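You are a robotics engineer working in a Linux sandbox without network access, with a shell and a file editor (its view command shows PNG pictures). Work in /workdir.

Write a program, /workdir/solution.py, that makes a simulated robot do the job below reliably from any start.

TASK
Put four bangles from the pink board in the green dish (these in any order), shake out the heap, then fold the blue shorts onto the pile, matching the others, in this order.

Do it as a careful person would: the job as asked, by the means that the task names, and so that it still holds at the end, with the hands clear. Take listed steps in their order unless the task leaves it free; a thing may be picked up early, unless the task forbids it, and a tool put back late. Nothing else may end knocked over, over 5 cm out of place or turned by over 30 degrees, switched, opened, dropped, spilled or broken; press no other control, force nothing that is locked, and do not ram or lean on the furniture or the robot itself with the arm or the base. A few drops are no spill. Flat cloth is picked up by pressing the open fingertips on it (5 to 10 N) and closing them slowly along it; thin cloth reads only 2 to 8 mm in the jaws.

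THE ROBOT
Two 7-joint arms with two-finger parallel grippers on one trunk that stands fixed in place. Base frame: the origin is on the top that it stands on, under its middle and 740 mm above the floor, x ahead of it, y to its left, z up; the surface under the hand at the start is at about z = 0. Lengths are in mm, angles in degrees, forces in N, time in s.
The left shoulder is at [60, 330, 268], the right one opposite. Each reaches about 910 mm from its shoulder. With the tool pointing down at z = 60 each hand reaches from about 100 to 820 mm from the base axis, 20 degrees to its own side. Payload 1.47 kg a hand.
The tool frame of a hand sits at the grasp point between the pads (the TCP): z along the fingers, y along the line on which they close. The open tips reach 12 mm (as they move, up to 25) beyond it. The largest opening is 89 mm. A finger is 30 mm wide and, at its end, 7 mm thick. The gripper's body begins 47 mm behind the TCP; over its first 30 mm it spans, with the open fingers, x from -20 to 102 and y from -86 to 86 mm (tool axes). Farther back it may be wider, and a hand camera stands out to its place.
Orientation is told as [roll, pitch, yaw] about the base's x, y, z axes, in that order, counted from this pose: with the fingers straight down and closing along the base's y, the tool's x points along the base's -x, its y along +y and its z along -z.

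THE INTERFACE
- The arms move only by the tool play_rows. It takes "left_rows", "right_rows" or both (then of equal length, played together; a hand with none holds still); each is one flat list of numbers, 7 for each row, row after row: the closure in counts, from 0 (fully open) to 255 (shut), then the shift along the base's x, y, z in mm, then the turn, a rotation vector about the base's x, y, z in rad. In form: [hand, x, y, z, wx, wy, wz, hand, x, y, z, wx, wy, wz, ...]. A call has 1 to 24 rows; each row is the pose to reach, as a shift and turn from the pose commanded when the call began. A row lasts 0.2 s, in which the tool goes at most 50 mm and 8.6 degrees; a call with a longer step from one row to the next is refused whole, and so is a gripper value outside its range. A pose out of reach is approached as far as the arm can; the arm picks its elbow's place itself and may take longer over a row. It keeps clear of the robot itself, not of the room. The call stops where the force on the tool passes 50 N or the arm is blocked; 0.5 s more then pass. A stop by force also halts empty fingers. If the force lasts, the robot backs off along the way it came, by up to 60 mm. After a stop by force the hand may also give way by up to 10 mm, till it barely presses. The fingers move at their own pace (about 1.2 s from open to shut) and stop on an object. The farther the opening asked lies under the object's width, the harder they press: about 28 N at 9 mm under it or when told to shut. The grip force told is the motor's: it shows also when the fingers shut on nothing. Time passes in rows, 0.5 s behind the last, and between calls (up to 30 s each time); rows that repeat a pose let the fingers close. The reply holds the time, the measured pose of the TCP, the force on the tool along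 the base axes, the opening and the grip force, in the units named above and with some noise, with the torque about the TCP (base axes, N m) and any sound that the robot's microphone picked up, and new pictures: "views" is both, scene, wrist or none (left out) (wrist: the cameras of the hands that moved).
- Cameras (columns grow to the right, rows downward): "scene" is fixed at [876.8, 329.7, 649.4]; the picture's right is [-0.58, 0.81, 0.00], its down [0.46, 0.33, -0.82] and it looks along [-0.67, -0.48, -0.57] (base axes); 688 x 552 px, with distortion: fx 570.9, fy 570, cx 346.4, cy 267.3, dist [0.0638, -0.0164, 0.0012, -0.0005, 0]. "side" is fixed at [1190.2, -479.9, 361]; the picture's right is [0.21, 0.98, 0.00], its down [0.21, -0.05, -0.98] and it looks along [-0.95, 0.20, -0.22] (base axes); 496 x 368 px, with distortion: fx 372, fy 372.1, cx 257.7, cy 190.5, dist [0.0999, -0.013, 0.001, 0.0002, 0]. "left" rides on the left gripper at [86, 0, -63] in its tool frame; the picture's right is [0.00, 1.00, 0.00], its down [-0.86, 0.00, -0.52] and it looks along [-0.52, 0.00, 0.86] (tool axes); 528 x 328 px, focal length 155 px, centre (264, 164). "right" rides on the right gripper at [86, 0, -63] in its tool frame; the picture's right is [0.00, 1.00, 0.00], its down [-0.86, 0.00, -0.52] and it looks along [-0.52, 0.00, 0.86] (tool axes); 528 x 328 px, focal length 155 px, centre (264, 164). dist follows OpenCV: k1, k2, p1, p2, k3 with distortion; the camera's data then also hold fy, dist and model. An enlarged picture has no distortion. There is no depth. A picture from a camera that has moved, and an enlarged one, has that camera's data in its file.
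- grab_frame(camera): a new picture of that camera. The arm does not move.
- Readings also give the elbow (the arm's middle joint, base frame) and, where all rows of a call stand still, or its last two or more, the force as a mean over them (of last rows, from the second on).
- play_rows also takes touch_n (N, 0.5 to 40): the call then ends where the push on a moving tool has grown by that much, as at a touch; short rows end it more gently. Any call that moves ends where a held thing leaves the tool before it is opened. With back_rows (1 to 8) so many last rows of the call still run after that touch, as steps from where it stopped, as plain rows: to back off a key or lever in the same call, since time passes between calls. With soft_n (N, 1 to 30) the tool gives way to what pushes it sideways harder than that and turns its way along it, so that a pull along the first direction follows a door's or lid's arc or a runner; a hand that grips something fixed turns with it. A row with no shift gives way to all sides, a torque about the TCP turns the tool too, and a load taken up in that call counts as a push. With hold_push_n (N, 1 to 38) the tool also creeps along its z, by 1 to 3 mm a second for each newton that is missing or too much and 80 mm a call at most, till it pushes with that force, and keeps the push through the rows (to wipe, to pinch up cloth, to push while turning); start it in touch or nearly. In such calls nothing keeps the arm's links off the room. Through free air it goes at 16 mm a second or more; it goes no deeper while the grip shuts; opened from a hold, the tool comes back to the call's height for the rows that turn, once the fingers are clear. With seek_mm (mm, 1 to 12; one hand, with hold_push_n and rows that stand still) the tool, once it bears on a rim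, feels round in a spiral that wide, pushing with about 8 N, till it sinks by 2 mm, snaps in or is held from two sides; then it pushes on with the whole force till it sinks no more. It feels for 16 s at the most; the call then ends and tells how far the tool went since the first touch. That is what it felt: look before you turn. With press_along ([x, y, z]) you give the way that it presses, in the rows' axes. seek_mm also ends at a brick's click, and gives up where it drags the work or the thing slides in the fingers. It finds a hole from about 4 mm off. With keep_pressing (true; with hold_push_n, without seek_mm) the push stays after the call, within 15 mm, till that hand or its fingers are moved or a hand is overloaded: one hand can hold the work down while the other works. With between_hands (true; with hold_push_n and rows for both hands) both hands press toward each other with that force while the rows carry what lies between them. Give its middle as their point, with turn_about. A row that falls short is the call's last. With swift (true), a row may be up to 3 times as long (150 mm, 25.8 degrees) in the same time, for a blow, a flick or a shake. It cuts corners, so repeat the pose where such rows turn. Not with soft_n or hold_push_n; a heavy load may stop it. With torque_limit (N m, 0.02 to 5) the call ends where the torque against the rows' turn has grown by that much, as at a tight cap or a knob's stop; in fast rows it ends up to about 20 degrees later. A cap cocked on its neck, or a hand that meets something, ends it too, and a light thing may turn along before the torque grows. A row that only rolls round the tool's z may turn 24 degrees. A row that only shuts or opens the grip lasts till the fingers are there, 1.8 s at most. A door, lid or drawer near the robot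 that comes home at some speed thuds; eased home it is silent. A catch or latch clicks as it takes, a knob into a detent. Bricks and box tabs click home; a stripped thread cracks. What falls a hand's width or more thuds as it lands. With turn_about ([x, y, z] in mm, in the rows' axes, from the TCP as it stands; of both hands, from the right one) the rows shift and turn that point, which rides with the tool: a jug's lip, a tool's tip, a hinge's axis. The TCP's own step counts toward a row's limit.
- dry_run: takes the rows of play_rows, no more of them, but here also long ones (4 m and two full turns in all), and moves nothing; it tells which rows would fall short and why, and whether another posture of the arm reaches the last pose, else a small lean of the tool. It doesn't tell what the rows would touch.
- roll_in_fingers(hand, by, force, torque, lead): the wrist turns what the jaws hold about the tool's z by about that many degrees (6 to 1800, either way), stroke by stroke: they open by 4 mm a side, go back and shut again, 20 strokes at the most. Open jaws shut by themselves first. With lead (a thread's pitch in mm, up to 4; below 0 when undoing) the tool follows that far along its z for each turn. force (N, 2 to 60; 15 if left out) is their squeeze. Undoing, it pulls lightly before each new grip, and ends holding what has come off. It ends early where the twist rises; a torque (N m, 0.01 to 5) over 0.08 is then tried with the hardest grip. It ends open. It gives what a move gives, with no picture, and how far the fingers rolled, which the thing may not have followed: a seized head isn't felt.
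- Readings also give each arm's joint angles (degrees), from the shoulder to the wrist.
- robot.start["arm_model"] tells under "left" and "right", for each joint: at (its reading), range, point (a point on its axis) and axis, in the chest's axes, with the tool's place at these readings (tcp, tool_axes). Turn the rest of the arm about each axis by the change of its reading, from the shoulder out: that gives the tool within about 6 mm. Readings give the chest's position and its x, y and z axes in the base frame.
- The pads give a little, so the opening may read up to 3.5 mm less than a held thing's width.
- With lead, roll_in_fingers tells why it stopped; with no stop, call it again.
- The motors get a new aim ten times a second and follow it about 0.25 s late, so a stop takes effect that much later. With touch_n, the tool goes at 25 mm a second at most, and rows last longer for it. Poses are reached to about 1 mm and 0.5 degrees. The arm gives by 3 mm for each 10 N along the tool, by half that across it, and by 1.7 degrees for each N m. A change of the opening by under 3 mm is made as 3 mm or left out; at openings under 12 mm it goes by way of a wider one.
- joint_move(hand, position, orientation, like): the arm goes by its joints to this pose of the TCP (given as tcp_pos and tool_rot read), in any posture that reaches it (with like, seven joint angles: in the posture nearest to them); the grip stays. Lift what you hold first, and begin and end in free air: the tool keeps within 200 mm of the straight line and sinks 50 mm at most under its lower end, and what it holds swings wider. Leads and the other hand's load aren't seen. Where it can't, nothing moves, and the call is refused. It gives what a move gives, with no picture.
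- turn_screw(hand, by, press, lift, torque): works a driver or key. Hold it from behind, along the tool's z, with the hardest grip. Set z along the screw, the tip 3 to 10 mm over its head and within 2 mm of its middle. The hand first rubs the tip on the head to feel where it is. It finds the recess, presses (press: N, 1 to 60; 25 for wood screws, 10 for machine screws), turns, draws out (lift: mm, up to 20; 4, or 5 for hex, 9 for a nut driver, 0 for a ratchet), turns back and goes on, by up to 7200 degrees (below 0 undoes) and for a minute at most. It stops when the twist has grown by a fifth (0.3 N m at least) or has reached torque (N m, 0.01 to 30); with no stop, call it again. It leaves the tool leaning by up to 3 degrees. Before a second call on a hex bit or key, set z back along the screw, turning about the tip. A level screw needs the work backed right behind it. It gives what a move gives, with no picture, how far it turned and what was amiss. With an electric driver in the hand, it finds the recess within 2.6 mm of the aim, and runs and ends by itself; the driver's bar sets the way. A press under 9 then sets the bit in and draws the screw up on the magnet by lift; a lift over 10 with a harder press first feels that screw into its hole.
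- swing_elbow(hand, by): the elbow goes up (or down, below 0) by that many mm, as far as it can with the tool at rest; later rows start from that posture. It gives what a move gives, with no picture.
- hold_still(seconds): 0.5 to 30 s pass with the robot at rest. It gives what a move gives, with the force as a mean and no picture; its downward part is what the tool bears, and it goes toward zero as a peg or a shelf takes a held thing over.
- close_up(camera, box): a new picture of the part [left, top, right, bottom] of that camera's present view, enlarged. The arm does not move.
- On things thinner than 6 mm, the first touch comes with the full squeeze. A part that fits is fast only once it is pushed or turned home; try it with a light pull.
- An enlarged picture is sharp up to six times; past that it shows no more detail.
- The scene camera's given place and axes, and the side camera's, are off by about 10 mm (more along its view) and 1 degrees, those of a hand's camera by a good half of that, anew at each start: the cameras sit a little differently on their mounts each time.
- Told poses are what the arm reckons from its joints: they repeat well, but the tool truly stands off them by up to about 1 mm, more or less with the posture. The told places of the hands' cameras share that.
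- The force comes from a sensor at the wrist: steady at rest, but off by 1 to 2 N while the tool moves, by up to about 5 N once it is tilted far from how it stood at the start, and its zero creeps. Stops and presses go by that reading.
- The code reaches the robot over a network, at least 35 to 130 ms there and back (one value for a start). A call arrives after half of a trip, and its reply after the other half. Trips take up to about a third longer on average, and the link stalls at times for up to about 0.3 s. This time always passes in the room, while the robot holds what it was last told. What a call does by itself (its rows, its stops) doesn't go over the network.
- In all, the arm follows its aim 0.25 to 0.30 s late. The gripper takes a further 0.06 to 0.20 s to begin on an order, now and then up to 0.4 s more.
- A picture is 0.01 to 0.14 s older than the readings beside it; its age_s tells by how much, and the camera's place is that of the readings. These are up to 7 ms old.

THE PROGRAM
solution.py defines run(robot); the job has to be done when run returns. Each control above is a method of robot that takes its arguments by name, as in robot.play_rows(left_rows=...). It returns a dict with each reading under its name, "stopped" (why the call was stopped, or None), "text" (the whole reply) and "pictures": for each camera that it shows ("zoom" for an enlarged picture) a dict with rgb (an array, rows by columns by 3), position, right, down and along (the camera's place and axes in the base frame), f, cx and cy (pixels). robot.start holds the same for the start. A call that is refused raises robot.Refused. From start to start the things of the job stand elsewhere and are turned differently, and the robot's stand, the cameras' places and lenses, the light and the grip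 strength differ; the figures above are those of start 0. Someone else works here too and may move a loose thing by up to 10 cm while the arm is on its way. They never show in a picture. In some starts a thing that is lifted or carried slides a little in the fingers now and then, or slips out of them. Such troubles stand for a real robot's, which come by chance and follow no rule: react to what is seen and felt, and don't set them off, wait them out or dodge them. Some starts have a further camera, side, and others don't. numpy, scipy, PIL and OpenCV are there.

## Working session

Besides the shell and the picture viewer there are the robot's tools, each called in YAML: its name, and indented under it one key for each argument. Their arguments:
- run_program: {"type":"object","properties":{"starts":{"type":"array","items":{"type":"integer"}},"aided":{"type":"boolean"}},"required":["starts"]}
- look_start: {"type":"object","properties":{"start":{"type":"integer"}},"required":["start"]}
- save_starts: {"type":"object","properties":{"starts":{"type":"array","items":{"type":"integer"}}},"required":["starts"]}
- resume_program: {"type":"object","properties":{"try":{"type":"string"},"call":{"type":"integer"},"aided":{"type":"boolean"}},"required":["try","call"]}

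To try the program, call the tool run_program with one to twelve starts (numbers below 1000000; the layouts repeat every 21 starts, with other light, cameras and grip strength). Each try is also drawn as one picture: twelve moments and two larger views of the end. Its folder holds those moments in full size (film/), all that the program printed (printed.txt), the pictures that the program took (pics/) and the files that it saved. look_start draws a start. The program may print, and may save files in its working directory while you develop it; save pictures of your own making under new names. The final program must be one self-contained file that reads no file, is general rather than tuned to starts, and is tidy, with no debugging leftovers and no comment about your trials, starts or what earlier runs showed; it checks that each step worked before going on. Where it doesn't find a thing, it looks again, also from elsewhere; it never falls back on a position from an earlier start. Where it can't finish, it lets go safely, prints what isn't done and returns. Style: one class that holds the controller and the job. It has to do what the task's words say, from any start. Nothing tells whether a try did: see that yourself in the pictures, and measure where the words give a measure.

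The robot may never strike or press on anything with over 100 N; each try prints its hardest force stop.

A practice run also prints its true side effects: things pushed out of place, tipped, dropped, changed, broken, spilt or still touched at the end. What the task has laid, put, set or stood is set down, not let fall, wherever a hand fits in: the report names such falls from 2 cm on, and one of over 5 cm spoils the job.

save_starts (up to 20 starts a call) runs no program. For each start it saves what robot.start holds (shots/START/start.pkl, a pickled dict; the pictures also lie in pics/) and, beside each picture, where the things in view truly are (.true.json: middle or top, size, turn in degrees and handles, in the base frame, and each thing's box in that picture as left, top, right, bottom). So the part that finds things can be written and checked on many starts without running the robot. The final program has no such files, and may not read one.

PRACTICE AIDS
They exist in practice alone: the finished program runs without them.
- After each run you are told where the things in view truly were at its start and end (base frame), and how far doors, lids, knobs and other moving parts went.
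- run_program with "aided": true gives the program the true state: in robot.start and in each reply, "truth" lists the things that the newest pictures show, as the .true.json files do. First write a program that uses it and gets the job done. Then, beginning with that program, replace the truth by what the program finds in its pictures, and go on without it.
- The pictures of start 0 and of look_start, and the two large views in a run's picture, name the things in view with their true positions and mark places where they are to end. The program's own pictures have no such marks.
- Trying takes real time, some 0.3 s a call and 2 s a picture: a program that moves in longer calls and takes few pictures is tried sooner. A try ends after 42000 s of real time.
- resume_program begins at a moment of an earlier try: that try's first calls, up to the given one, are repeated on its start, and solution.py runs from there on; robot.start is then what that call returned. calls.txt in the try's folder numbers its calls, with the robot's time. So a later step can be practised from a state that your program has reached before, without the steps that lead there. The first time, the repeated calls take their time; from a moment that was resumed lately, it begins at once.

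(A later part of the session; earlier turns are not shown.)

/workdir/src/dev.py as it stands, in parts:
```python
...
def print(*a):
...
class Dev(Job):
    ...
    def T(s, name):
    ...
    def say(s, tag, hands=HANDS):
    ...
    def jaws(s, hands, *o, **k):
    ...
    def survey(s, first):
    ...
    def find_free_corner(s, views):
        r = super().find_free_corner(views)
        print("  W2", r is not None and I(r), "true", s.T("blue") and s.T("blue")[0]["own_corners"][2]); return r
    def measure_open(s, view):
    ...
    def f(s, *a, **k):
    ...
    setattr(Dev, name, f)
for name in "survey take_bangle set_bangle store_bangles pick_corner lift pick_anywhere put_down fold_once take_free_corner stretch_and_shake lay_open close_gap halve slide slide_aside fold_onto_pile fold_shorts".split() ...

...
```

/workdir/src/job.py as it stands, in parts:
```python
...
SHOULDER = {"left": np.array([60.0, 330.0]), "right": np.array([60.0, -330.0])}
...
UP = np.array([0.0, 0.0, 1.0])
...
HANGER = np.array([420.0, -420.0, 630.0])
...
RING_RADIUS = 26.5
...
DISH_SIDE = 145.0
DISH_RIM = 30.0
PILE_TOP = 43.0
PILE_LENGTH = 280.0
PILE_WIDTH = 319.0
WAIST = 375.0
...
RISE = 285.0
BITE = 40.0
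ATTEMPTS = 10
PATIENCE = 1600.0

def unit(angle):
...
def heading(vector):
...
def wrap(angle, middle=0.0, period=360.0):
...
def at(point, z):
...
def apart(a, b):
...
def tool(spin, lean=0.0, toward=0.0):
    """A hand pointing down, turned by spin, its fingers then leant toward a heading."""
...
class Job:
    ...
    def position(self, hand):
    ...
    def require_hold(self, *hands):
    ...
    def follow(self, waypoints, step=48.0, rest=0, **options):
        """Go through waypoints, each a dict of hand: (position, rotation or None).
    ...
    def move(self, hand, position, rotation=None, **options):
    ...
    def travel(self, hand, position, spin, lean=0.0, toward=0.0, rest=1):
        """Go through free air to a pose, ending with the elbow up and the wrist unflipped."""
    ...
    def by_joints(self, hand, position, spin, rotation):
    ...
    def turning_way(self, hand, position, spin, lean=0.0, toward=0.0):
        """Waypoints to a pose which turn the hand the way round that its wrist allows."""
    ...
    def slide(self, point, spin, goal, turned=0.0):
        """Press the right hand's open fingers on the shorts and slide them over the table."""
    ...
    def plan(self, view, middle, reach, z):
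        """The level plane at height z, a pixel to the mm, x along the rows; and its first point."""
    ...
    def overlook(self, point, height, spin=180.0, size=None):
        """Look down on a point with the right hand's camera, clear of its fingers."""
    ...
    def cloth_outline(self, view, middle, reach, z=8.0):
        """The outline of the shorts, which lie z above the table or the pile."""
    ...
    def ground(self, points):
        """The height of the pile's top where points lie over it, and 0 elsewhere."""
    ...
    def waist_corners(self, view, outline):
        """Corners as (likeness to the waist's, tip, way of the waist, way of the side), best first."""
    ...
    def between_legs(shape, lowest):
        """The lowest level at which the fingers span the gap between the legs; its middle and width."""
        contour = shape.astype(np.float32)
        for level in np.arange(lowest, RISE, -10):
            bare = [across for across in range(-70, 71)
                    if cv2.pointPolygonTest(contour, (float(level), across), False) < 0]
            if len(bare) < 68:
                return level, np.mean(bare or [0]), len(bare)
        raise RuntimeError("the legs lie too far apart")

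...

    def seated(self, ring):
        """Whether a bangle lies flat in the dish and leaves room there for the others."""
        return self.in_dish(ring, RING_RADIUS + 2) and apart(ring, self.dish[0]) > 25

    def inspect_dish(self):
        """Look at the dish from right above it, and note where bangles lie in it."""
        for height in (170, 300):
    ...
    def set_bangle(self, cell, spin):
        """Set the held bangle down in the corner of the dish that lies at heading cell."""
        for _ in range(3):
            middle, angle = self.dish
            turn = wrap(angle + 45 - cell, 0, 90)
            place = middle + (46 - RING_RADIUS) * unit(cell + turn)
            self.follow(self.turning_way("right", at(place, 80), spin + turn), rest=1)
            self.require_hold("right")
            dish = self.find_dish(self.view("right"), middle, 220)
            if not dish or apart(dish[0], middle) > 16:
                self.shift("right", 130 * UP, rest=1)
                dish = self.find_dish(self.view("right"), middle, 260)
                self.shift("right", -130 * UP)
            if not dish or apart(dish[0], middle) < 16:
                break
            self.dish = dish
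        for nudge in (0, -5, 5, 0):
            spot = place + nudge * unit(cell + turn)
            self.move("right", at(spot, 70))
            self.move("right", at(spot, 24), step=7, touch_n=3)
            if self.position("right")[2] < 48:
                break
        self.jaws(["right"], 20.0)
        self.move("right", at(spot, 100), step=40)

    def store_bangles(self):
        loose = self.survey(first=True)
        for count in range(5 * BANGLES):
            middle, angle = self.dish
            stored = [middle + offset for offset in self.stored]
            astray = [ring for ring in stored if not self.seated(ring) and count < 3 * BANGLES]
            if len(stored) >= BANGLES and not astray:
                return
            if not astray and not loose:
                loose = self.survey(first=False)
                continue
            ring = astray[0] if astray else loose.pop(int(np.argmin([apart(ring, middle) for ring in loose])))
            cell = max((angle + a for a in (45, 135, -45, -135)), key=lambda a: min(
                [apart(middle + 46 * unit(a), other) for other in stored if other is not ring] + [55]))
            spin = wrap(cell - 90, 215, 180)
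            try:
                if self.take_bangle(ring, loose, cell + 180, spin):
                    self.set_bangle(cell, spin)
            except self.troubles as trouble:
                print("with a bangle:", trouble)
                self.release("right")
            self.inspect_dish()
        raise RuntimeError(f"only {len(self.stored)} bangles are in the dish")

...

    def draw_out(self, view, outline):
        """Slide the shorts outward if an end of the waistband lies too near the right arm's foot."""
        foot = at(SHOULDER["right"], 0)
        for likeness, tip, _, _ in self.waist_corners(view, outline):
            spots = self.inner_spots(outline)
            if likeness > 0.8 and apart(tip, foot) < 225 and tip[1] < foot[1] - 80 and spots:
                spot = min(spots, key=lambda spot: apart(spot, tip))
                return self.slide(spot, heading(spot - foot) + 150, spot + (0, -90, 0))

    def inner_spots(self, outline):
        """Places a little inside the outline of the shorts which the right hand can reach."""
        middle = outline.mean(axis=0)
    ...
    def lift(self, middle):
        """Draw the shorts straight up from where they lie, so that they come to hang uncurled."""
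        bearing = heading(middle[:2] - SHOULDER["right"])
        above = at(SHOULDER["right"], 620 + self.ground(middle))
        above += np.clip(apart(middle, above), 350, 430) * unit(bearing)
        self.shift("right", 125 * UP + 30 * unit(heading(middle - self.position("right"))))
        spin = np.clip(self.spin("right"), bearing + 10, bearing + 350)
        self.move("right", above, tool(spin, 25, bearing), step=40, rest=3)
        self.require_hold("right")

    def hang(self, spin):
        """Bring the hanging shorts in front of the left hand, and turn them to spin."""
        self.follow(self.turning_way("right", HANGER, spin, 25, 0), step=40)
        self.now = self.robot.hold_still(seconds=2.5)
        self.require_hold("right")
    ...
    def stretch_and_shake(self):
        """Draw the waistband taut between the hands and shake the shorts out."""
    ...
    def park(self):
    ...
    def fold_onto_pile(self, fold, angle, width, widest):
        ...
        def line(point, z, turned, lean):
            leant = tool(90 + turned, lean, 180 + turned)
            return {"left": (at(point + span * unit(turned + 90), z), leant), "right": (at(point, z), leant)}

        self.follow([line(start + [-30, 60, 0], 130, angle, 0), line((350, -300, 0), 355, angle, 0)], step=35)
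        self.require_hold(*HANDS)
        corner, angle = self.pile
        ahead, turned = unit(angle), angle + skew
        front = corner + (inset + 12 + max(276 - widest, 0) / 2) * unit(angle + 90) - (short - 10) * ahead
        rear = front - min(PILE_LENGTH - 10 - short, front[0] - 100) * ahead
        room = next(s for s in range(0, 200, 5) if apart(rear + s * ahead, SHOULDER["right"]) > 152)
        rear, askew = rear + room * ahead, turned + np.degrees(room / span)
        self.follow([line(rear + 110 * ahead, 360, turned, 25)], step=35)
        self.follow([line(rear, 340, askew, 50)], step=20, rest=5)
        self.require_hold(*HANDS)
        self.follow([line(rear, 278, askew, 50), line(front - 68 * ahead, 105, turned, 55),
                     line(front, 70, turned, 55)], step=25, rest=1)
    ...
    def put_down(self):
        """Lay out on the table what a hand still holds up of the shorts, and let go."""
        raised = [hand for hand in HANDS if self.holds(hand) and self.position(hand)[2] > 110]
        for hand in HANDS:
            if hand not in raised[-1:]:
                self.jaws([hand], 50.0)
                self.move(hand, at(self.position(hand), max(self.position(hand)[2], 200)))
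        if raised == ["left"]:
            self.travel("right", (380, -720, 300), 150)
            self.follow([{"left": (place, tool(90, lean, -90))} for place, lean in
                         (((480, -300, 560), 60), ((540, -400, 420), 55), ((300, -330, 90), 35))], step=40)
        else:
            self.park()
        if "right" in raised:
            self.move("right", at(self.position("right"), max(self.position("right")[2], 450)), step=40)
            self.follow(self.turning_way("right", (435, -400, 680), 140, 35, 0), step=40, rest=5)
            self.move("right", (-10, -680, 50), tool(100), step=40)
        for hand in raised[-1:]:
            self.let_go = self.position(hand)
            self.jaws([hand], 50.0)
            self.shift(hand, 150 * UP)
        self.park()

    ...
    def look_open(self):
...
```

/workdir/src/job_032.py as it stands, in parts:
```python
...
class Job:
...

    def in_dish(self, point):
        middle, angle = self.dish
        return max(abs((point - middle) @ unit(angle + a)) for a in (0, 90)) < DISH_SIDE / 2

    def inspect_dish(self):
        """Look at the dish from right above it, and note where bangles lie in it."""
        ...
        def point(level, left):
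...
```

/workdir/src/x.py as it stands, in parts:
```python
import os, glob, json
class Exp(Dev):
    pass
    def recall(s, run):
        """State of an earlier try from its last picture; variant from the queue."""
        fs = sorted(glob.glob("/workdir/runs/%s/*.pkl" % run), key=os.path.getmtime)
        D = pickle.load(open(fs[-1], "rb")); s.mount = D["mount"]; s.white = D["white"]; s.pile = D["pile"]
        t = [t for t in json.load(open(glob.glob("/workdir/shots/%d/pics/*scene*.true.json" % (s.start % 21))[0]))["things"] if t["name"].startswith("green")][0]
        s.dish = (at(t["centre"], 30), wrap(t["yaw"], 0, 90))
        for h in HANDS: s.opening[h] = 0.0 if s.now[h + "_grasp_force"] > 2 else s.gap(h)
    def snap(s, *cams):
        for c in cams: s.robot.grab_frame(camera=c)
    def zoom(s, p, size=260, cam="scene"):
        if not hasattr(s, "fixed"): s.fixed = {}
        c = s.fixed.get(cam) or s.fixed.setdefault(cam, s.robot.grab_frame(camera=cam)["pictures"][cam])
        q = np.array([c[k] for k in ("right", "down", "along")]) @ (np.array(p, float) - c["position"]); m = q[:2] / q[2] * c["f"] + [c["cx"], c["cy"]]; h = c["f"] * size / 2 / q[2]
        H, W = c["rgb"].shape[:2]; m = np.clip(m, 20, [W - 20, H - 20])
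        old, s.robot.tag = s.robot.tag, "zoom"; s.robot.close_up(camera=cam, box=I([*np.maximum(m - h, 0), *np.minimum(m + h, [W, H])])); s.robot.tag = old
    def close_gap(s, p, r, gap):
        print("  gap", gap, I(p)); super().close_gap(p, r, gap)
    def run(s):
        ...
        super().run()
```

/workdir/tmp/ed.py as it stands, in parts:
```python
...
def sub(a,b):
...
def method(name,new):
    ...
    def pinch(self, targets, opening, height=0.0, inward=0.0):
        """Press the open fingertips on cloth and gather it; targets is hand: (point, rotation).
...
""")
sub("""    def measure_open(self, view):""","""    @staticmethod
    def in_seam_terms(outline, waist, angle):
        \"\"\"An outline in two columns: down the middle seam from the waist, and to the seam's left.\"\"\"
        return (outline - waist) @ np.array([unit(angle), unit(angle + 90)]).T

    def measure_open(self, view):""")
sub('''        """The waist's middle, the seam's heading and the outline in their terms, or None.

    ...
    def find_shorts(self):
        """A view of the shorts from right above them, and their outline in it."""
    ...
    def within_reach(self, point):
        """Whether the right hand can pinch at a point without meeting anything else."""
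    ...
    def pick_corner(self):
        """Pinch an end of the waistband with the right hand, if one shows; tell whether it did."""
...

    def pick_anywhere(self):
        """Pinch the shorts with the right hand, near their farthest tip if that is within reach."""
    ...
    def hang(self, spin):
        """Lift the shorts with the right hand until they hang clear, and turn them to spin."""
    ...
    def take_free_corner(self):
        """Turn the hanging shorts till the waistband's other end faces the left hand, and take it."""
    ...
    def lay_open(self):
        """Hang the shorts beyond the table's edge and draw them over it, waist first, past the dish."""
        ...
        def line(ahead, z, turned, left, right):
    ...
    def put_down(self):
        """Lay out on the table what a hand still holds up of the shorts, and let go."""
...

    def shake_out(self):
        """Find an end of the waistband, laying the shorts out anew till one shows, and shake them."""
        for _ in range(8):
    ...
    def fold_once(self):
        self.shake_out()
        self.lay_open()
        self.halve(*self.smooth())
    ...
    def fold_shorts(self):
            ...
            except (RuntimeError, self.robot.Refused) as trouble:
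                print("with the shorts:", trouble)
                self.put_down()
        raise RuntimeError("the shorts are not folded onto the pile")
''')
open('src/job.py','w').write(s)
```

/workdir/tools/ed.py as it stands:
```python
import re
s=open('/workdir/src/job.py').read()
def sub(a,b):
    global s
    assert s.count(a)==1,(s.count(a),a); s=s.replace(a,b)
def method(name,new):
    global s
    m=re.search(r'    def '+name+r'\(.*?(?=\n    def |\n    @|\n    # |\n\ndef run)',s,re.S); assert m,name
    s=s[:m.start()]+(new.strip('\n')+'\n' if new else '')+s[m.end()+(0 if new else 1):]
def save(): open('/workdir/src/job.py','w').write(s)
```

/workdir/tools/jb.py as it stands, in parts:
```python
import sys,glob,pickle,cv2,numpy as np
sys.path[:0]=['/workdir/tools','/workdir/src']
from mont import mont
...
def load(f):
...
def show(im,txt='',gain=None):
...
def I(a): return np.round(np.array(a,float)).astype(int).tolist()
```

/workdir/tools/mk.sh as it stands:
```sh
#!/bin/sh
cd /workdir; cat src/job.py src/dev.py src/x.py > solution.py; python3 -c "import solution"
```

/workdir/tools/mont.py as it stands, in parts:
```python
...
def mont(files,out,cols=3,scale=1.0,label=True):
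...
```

View /workdir/tmp/a.png

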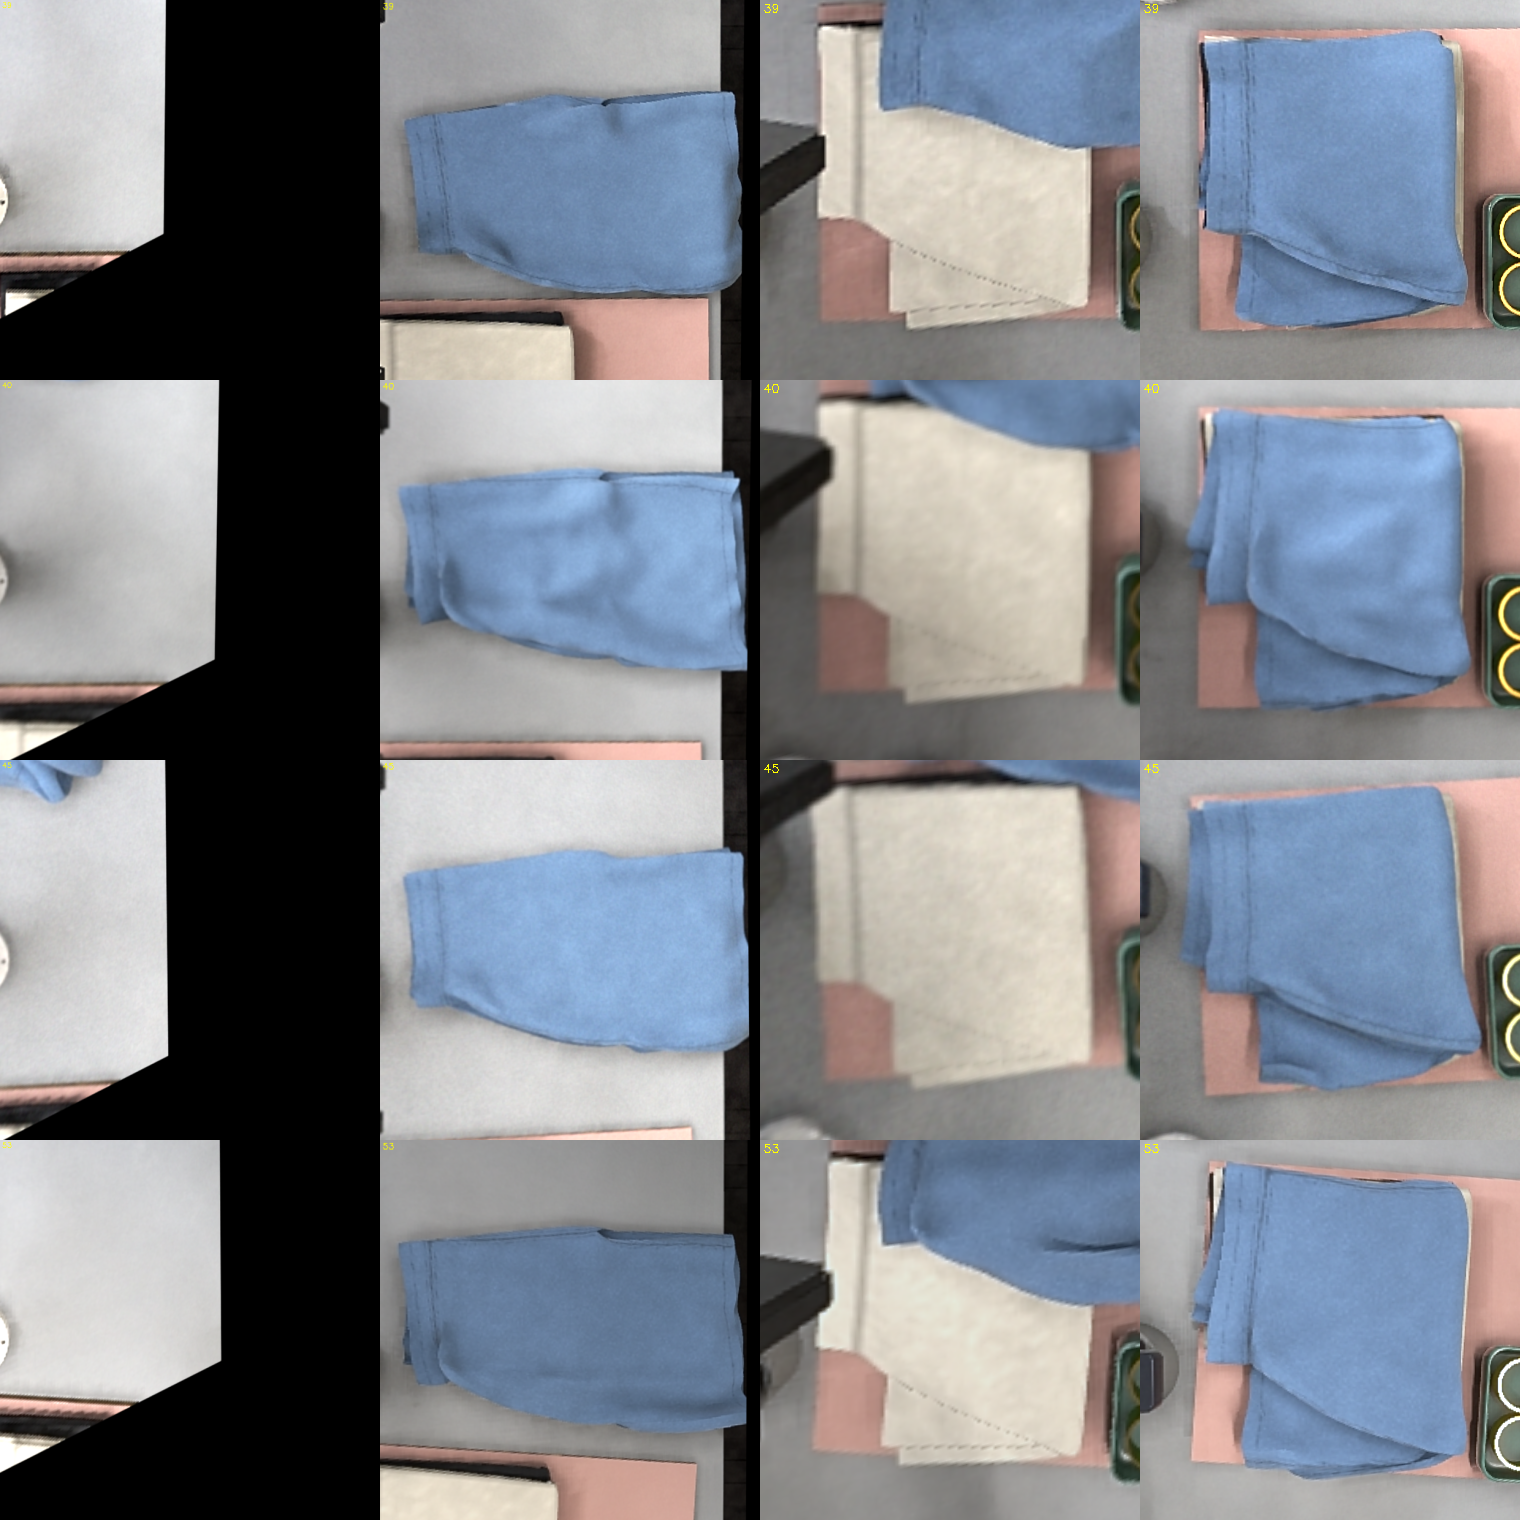

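```bash
cd /workdir; cat > tmp/e.py <<'E'
import sys;sys.path[:0]=['/workdir/tools']
from ed import *
sub("ATTEMPTS = 10\nPATIENCE = 1600.0","ATTEMPTS = 30\nPATIENCE = 2400.0")
sub("DISH_RIM = 30.0\n","DISH_RIM = 30.0\nDISH_CELL = 46.0\n")
method("seated",'''
    def seated(self, ring):
        """Whether a bangle lies flat in a corner of the dish and leaves room for the others."""
        middle, angle = self.dish
        return any(apart(ring, middle + DISH_CELL * unit(angle + a)) < 9 for a in (45, 135, -45, -135))
''')
method("in_dish",'''
    def in_dish(self, point):
        middle, angle = self.dish
        return max(abs((point - middle) @ unit(angle + a)) for a in (0, 90)) < DISH_SIDE / 2
''')
sub("(46 - RING_RADIUS)","(DISH_CELL - RING_RADIUS)")
sub("middle + 46 * unit(a)","middle + DISH_CELL * unit(a)")
sub("(inset + 12 + max(276","(inset + 16 + max(276")
method("draw_out",'''
    def draw_out(self, view, outline):
        """Slide the shorts outward if an end of the waistband lies too near the right arm's foot."""
        foot, middle = at(SHOULDER["right"], 0), outline.mean(axis=0)
        spots = [point + inset * unit(heading(middle - point)) for point in outline[::10] for inset in (32, 70)]
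        spots = [spot for spot in spots if self.within_reach(spot) and self.depth(spot, outline) > 20]
        for likeness, tip, _, _ in self.waist_corners(view, outline):
            if likeness > 0.8 and apart(tip, foot) < 225 and tip[1] < foot[1] - 80 and spots:
                spot = min(spots, key=lambda spot: apart(spot, tip))
                return self.slide(spot, heading(spot - foot) + 150, spot + (0, -90, 0))
''')
method("inner_spots",'''
    def take_back(self, outline):
        """Pinch the waistband's upper end as it lies folded on the pile; give its handedness, or 0."""
        along, across = self.in_seam_terms(outline, *self.pile).T
        fold = outline[np.argmin(along + across)]
        tip = outline[np.argmax(np.where(across < 235, across - 1.2 * along, -np.inf))]
        waist = unit(heading(fold - tip))
        down = np.cross(UP, waist)
        spot = tip + (1 + BITE / 2) * waist + 22 * down
        if self.depth(spot, outline) < 10:
            return 0
        spin = wrap(heading(-down), 180)
        self.travel("right", at(spot, 220), spin)
        self.pinch({"right": (spot, tool(spin))}, BITE, 30, inward=6 * waist)
        return -1
''')
method("pick_anywhere",'''
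    def pick_tip(self, outline):
        """Pinch the tip farthest from where the shorts were let go: what hung lowest is a corner."""
        middle = outline.mean(axis=0)
        away = middle if self.let_go is None else self.let_go
        grips = []
        for index in self.corners(outline, 18, 155)[0]:
            around = np.roll(outline, -index, axis=0)
            inward = unit(heading(around[np.arange(-45, 46)].mean(axis=0) - around[0]))
            spot = around[0] + 24 * inward
            if self.within_reach(spot) and self.depth(spot, outline) > 10:
                grips.append((spot, inward))
        spot, inward = max(grips, key=lambda grip: apart(grip[0], away), default=(middle, unit(0)))
        spin = wrap(heading(inward), heading(spot[:2] - SHOULDER["right"]) + 165, 180)
        self.travel("right", at(spot, 220), spin)
        self.pinch({"right": (spot, tool(spin))}, BITE, 40, inward=8 * inward)
''')
sub('''    @staticmethod
    def corners(''','''    @staticmethod
    def depth(point, outline):
        """How far a point lies inside an outline; below 0 outside."""
        return cv2.pointPolygonTest(outline[:, :2].astype(np.float32), (float(point[0]), float(point[1])), True)

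    @staticmethod
    def corners(''')
sub('''    @staticmethod
    def between_legs(shape, lowest):''','''    def between_legs(self, shape, lowest):''')
sub('''        contour = shape.astype(np.float32)
        for level in np.arange(lowest, RISE, -10):
            bare = [across for across in range(-70, 71)
                    if cv2.pointPolygonTest(contour, (float(level), across), False) < 0]
''','''        for level in np.arange(lowest, RISE, -10):
            bare = [across for across in range(-70, 71) if self.depth((level, across), shape) < 0]
''')
sub('''step=40, rest=3)
        self.require_hold("right")
''','''step=40, rest=3)
        if bearing > 10:
            spin -= bearing
            self.move("right", at(HANGER, 690), tool(spin, 25, 0), step=40, rest=2)
            self.by_joints("right", at(HANGER, 690), spin, tool(spin, 25, 0))
        self.require_hold("right")
''')
sub('''            self.follow(self.turning_way("right", (435, -400, 680), 140, 35, 0), step=40, rest=5)
            self.move("right", (-10, -680, 50), tool(100), step=40)
''','''            self.follow(self.turning_way("right", (490, -380, 680), 140, 35, 0), step=40, rest=5)
            self.follow([{"right": ((340, -600, 370), tool(120, 18, -40))},
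                         {"right": ((50, -720, 50), tool(100))}], step=40)
''')
method("shake_out",'''
    def pick_up(self):
        """Lift the shorts by an end of the waistband, or by what may be one; give its handedness."""
        for look in range(2):
            view, outline = self.find_shorts()
            if np.mean(self.ground(outline) > 0) > 0.7:
                handed = self.take_back(outline)
            else:
                handed = self.pick_corner(view, outline) if self.misses < 3 else 0
            if handed:
                break
            if look == 0:
                self.draw_out(view, outline)
        else:
            self.pick_tip(outline)
        self.misses = self.misses + 1 if handed else 0
        self.lift((outline.min(axis=0) + outline.max(axis=0)) / 2)
        return handed or 1
''')
sub('''        self.shake_out()
        self.lay_open()''','''        self.take_free_corner(self.pick_up())
        self.stretch_and_shake()
        self.lay_open()''')
sub('''                print("with the shorts:", trouble)
''','''                print("with the shorts:", trouble)
            if self.now["time"] > PATIENCE:
                break
''')
save()
E
python3 tmp/e.py && python3 - <<'E'
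import numpy as np
up=np.array([0,0,1.]);waist=np.array([0,-1.,0]);down=np.cross(up,waist);print(down,np.sign(np.cross(down,waist)[2]))
E
grep -h -A1 "corners" runs/062_start39/log.txt | head -5
cat > tmp/g3.py <<'E'
import sys;sys.path[:0]=['/workdir/tools']
from jb import *
out=[]
for d in sorted(glob.glob('runs/062_start*'))+sorted(glob.glob('runs/052_start*'))[:4]:
    fs=sorted(glob.glob(d+'/*.pkl'),key=lambda f:int(f.split('/')[-1].split('_')[0]))
    j,v,t,D=load(fs[-2]);c,a=j.pile;m=c-140*unit(a)+160*unit(a+90)
    o=j.cloth_outline(v,m,420)
    got=[]
    j.travel=lambda *a,**k:None;j.pinch=lambda t,*a,**k:got.append(t['right'][0])
    h=j.take_back(o)
    im,first=j.plan(v,m,190,51);im=show(im,d[-2:]+' %.2f %d %s'%(np.mean(j.ground(o)>0),h,I(got[0][:2]) if got else ''))
    for p in got: cv2.line(im,I(p[:2]-first-[0,20]),I(p[:2]-first+[0,20]),(0,0,255),2)
    out.append(cv2.resize(im,None,fx=.7,fy=.7,interpolation=cv2.INTER_AREA))
mont(out,'tmp/a.png',6)
E
python3 tmp/g3.py
```

```text
[ 1.  0. -0.] -1.0
  corners [(1.92, [59, -732], -77), (-0.76, [310, -872], 132)]
  joint_move right [-75, 8, -22, 86, 17, 88, -98] -> [-83, -4, -4, 135, 0, 49, -10] None
  corners [(1.57, [59, -730], -80), (-2.4, [83, -733], -41)]
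  shut #101 t=122 | r p[84, -749, 29] f[1, -1, 6] g8.0/27 q[-82, 12, -5, 140, 2, 27, -8]
```

View /workdir/tmp/a.png

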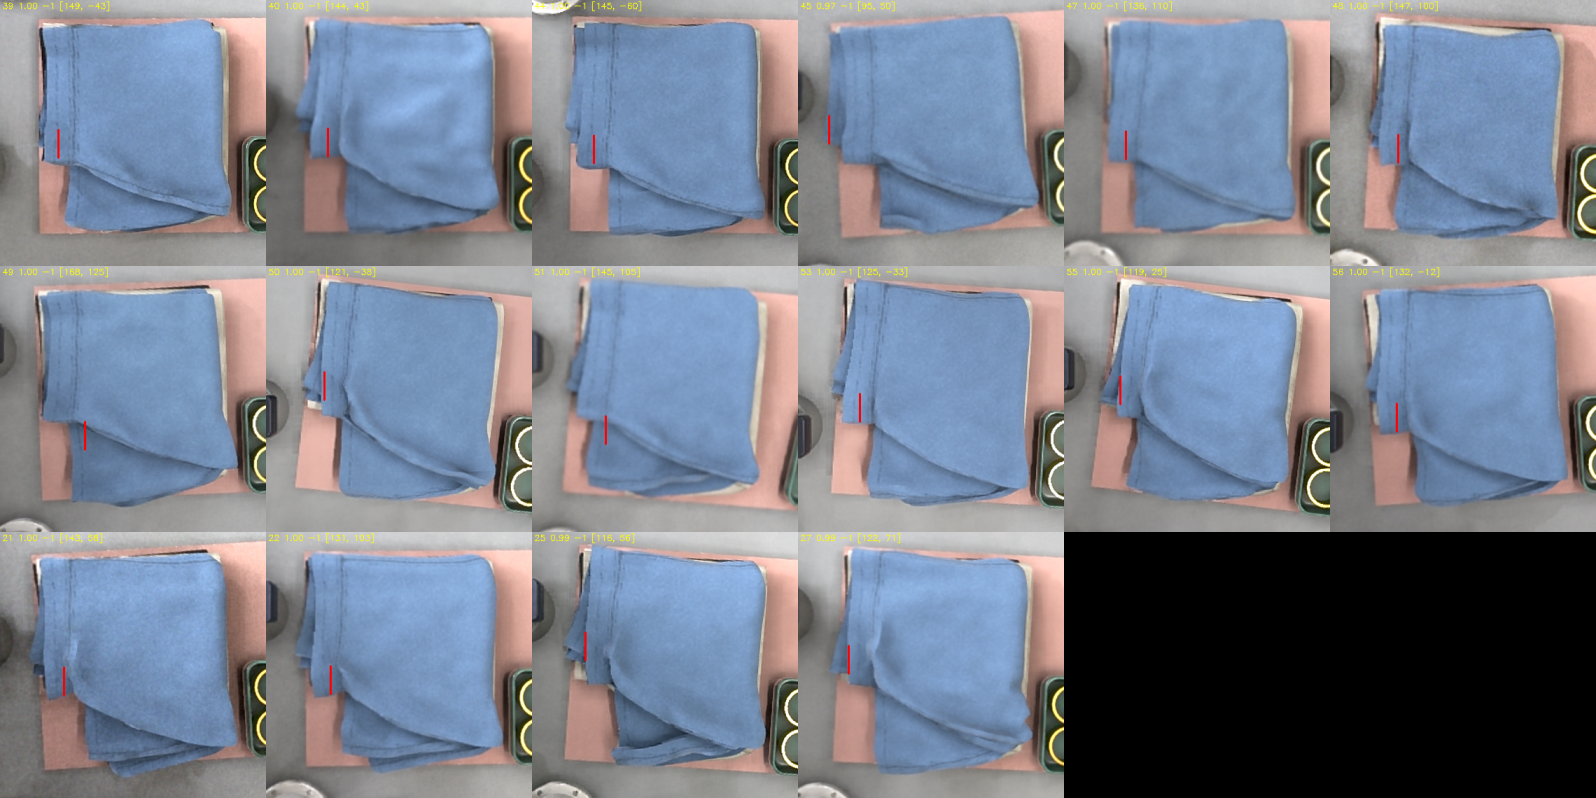

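```bash
cd /workdir; cat > tmp/e.py <<'E'
import sys;sys.path[:0]=['/workdir/tools']
from ed import *
method("take_back",'''
    def take_back(self, outline):
        """Pinch the waistband's upper end as it lies folded on the pile; give its handedness, or 0."""
        corner, angle = self.pile
        tips = self.in_seam_terms(outline[self.corners(outline, 10, 130)[0]], corner, angle)
        tips = tips[(tips[:, 0] < 55 - PILE_LENGTH) & (np.abs(tips[:, 1] - WAIST / 2) < 45)]
        if not len(tips):
            return 0
        along, across = tips[tips[:, 1].argmax()] + (22, -BITE / 2)
        spot = corner + along * unit(angle) + across * unit(angle + 90)
        self.travel("right", at(spot, 220), 180 + angle)
        self.pinch({"right": (spot, tool(180 + angle))}, BITE, 30, inward=6 * unit(angle - 90))
        return -1
''')
save()
E
python3 tmp/e.py; python3 tmp/g3.py
```

```text
(no output)
```

View /workdir/tmp/a.png

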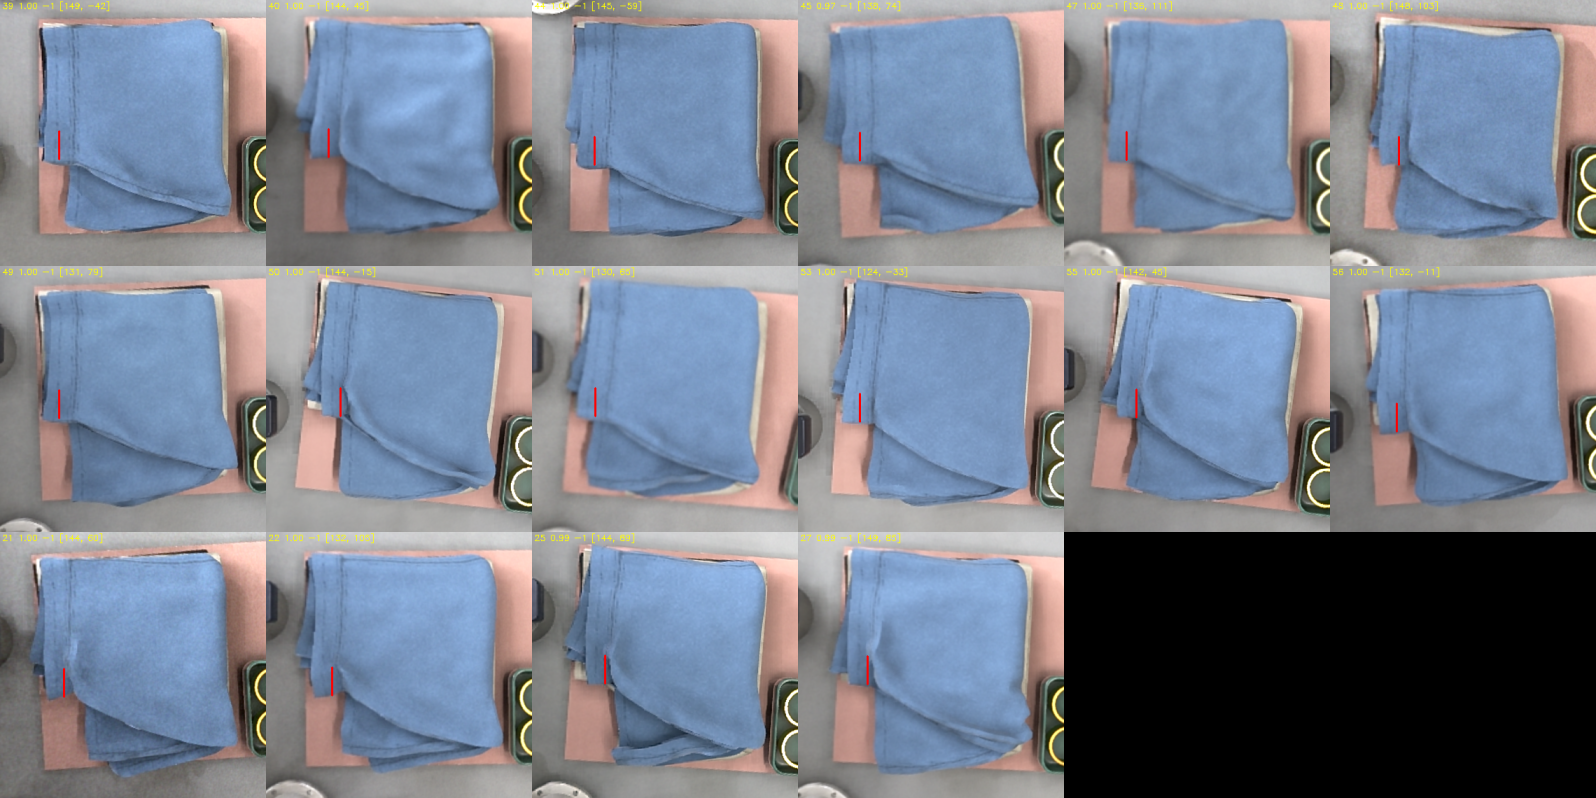

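```bash
cd /workdir; cat > tmp/e.py <<'E'
import sys;sys.path[:0]=['/workdir/tools']
from ed import *
method("find_shorts",'''
    def find_shorts(self):
        """A view of the shorts from right above them, and their outline in it."""
        for middle in ((230, -640), (400, -400), (350, -50)):
            view = self.overlook(middle, 420)
            for look in range(3):
                outline = self.cloth_outline(view, middle, 450)
                if outline is None:
                    break
                expected, middle = middle, (outline.min(axis=0) + outline.max(axis=0)) / 2
                if look == 2 or (look == 1 and apart(middle, expected) < 22):
                    return view, outline
                size = np.ptp(outline, axis=0).max() + 120
                view = self.overlook(middle, np.clip(size - 80, 260, 440), size=size)
        raise RuntimeError("the shorts are not in sight")
''')
save()
E
python3 tmp/e.py
sed -i 's/lift pick_anywhere put_down/lift pick_tip take_back pick_up put_down/' src/dev.py
python3 - <<'E'
s=open('/workdir/src/dev.py').read()
s=s.replace('''s.T("blue") and s.T("blue")[0]["own_corners"][2]); return r''','''s.T("blue") and I(np.array(s.T("blue")[0]["own_corners"]) - s.position("right"))); return r''')
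open('/workdir/src/dev.py','w').write(s)
E
cp src/x0.py src/x.py; cat >> src/x.py <<'E'
        if s.start in (0, 3, 5, 7, 9, 12):
            s.reject = True
            return super().run()
        s.view("left"); s.park(); s.survey(True)
        while s.now["time"] < 800:
            view, outline = s.find_shorts(); m = (outline.min(axis=0) + outline.max(axis=0)) / 2
            p = m + [20, 30 - s.start * 4, 0]; spin = heading(p[:2] - SHOULDER["right"]) + 150
            s.travel("right", at(p, 220), spin); s.pinch({"right": (p, tool(spin))}, 50.0, 60); s.lift(m); s.hang(140)
            s.jaws(["right"], 50.0); s.misses = 0; s.let_go = None; s.say("DROPPED")
            while s.now["time"] < 900:
                try:
                    s.put_down()
                    s.take_free_corner(s.pick_up()); s.stretch_and_shake(); s.lay_open(); s.look_open()
                    s.say("RECOVERED"); break
                except s.troubles as t: print("with the shorts:", t)
    def measure_folded(s, view):
        r = super().measure_folded(view)
        if s.reject: s.reject = False; return None
        if s.now["time"] > 0: globals()["PATIENCE"] = 0
        return r
E
sed -i 's/^class Exp(Dev):/PATIENCE = 850\nclass Exp(Dev):/' src/x.py; sh tools/mk.sh
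```

```text
(no output)
```

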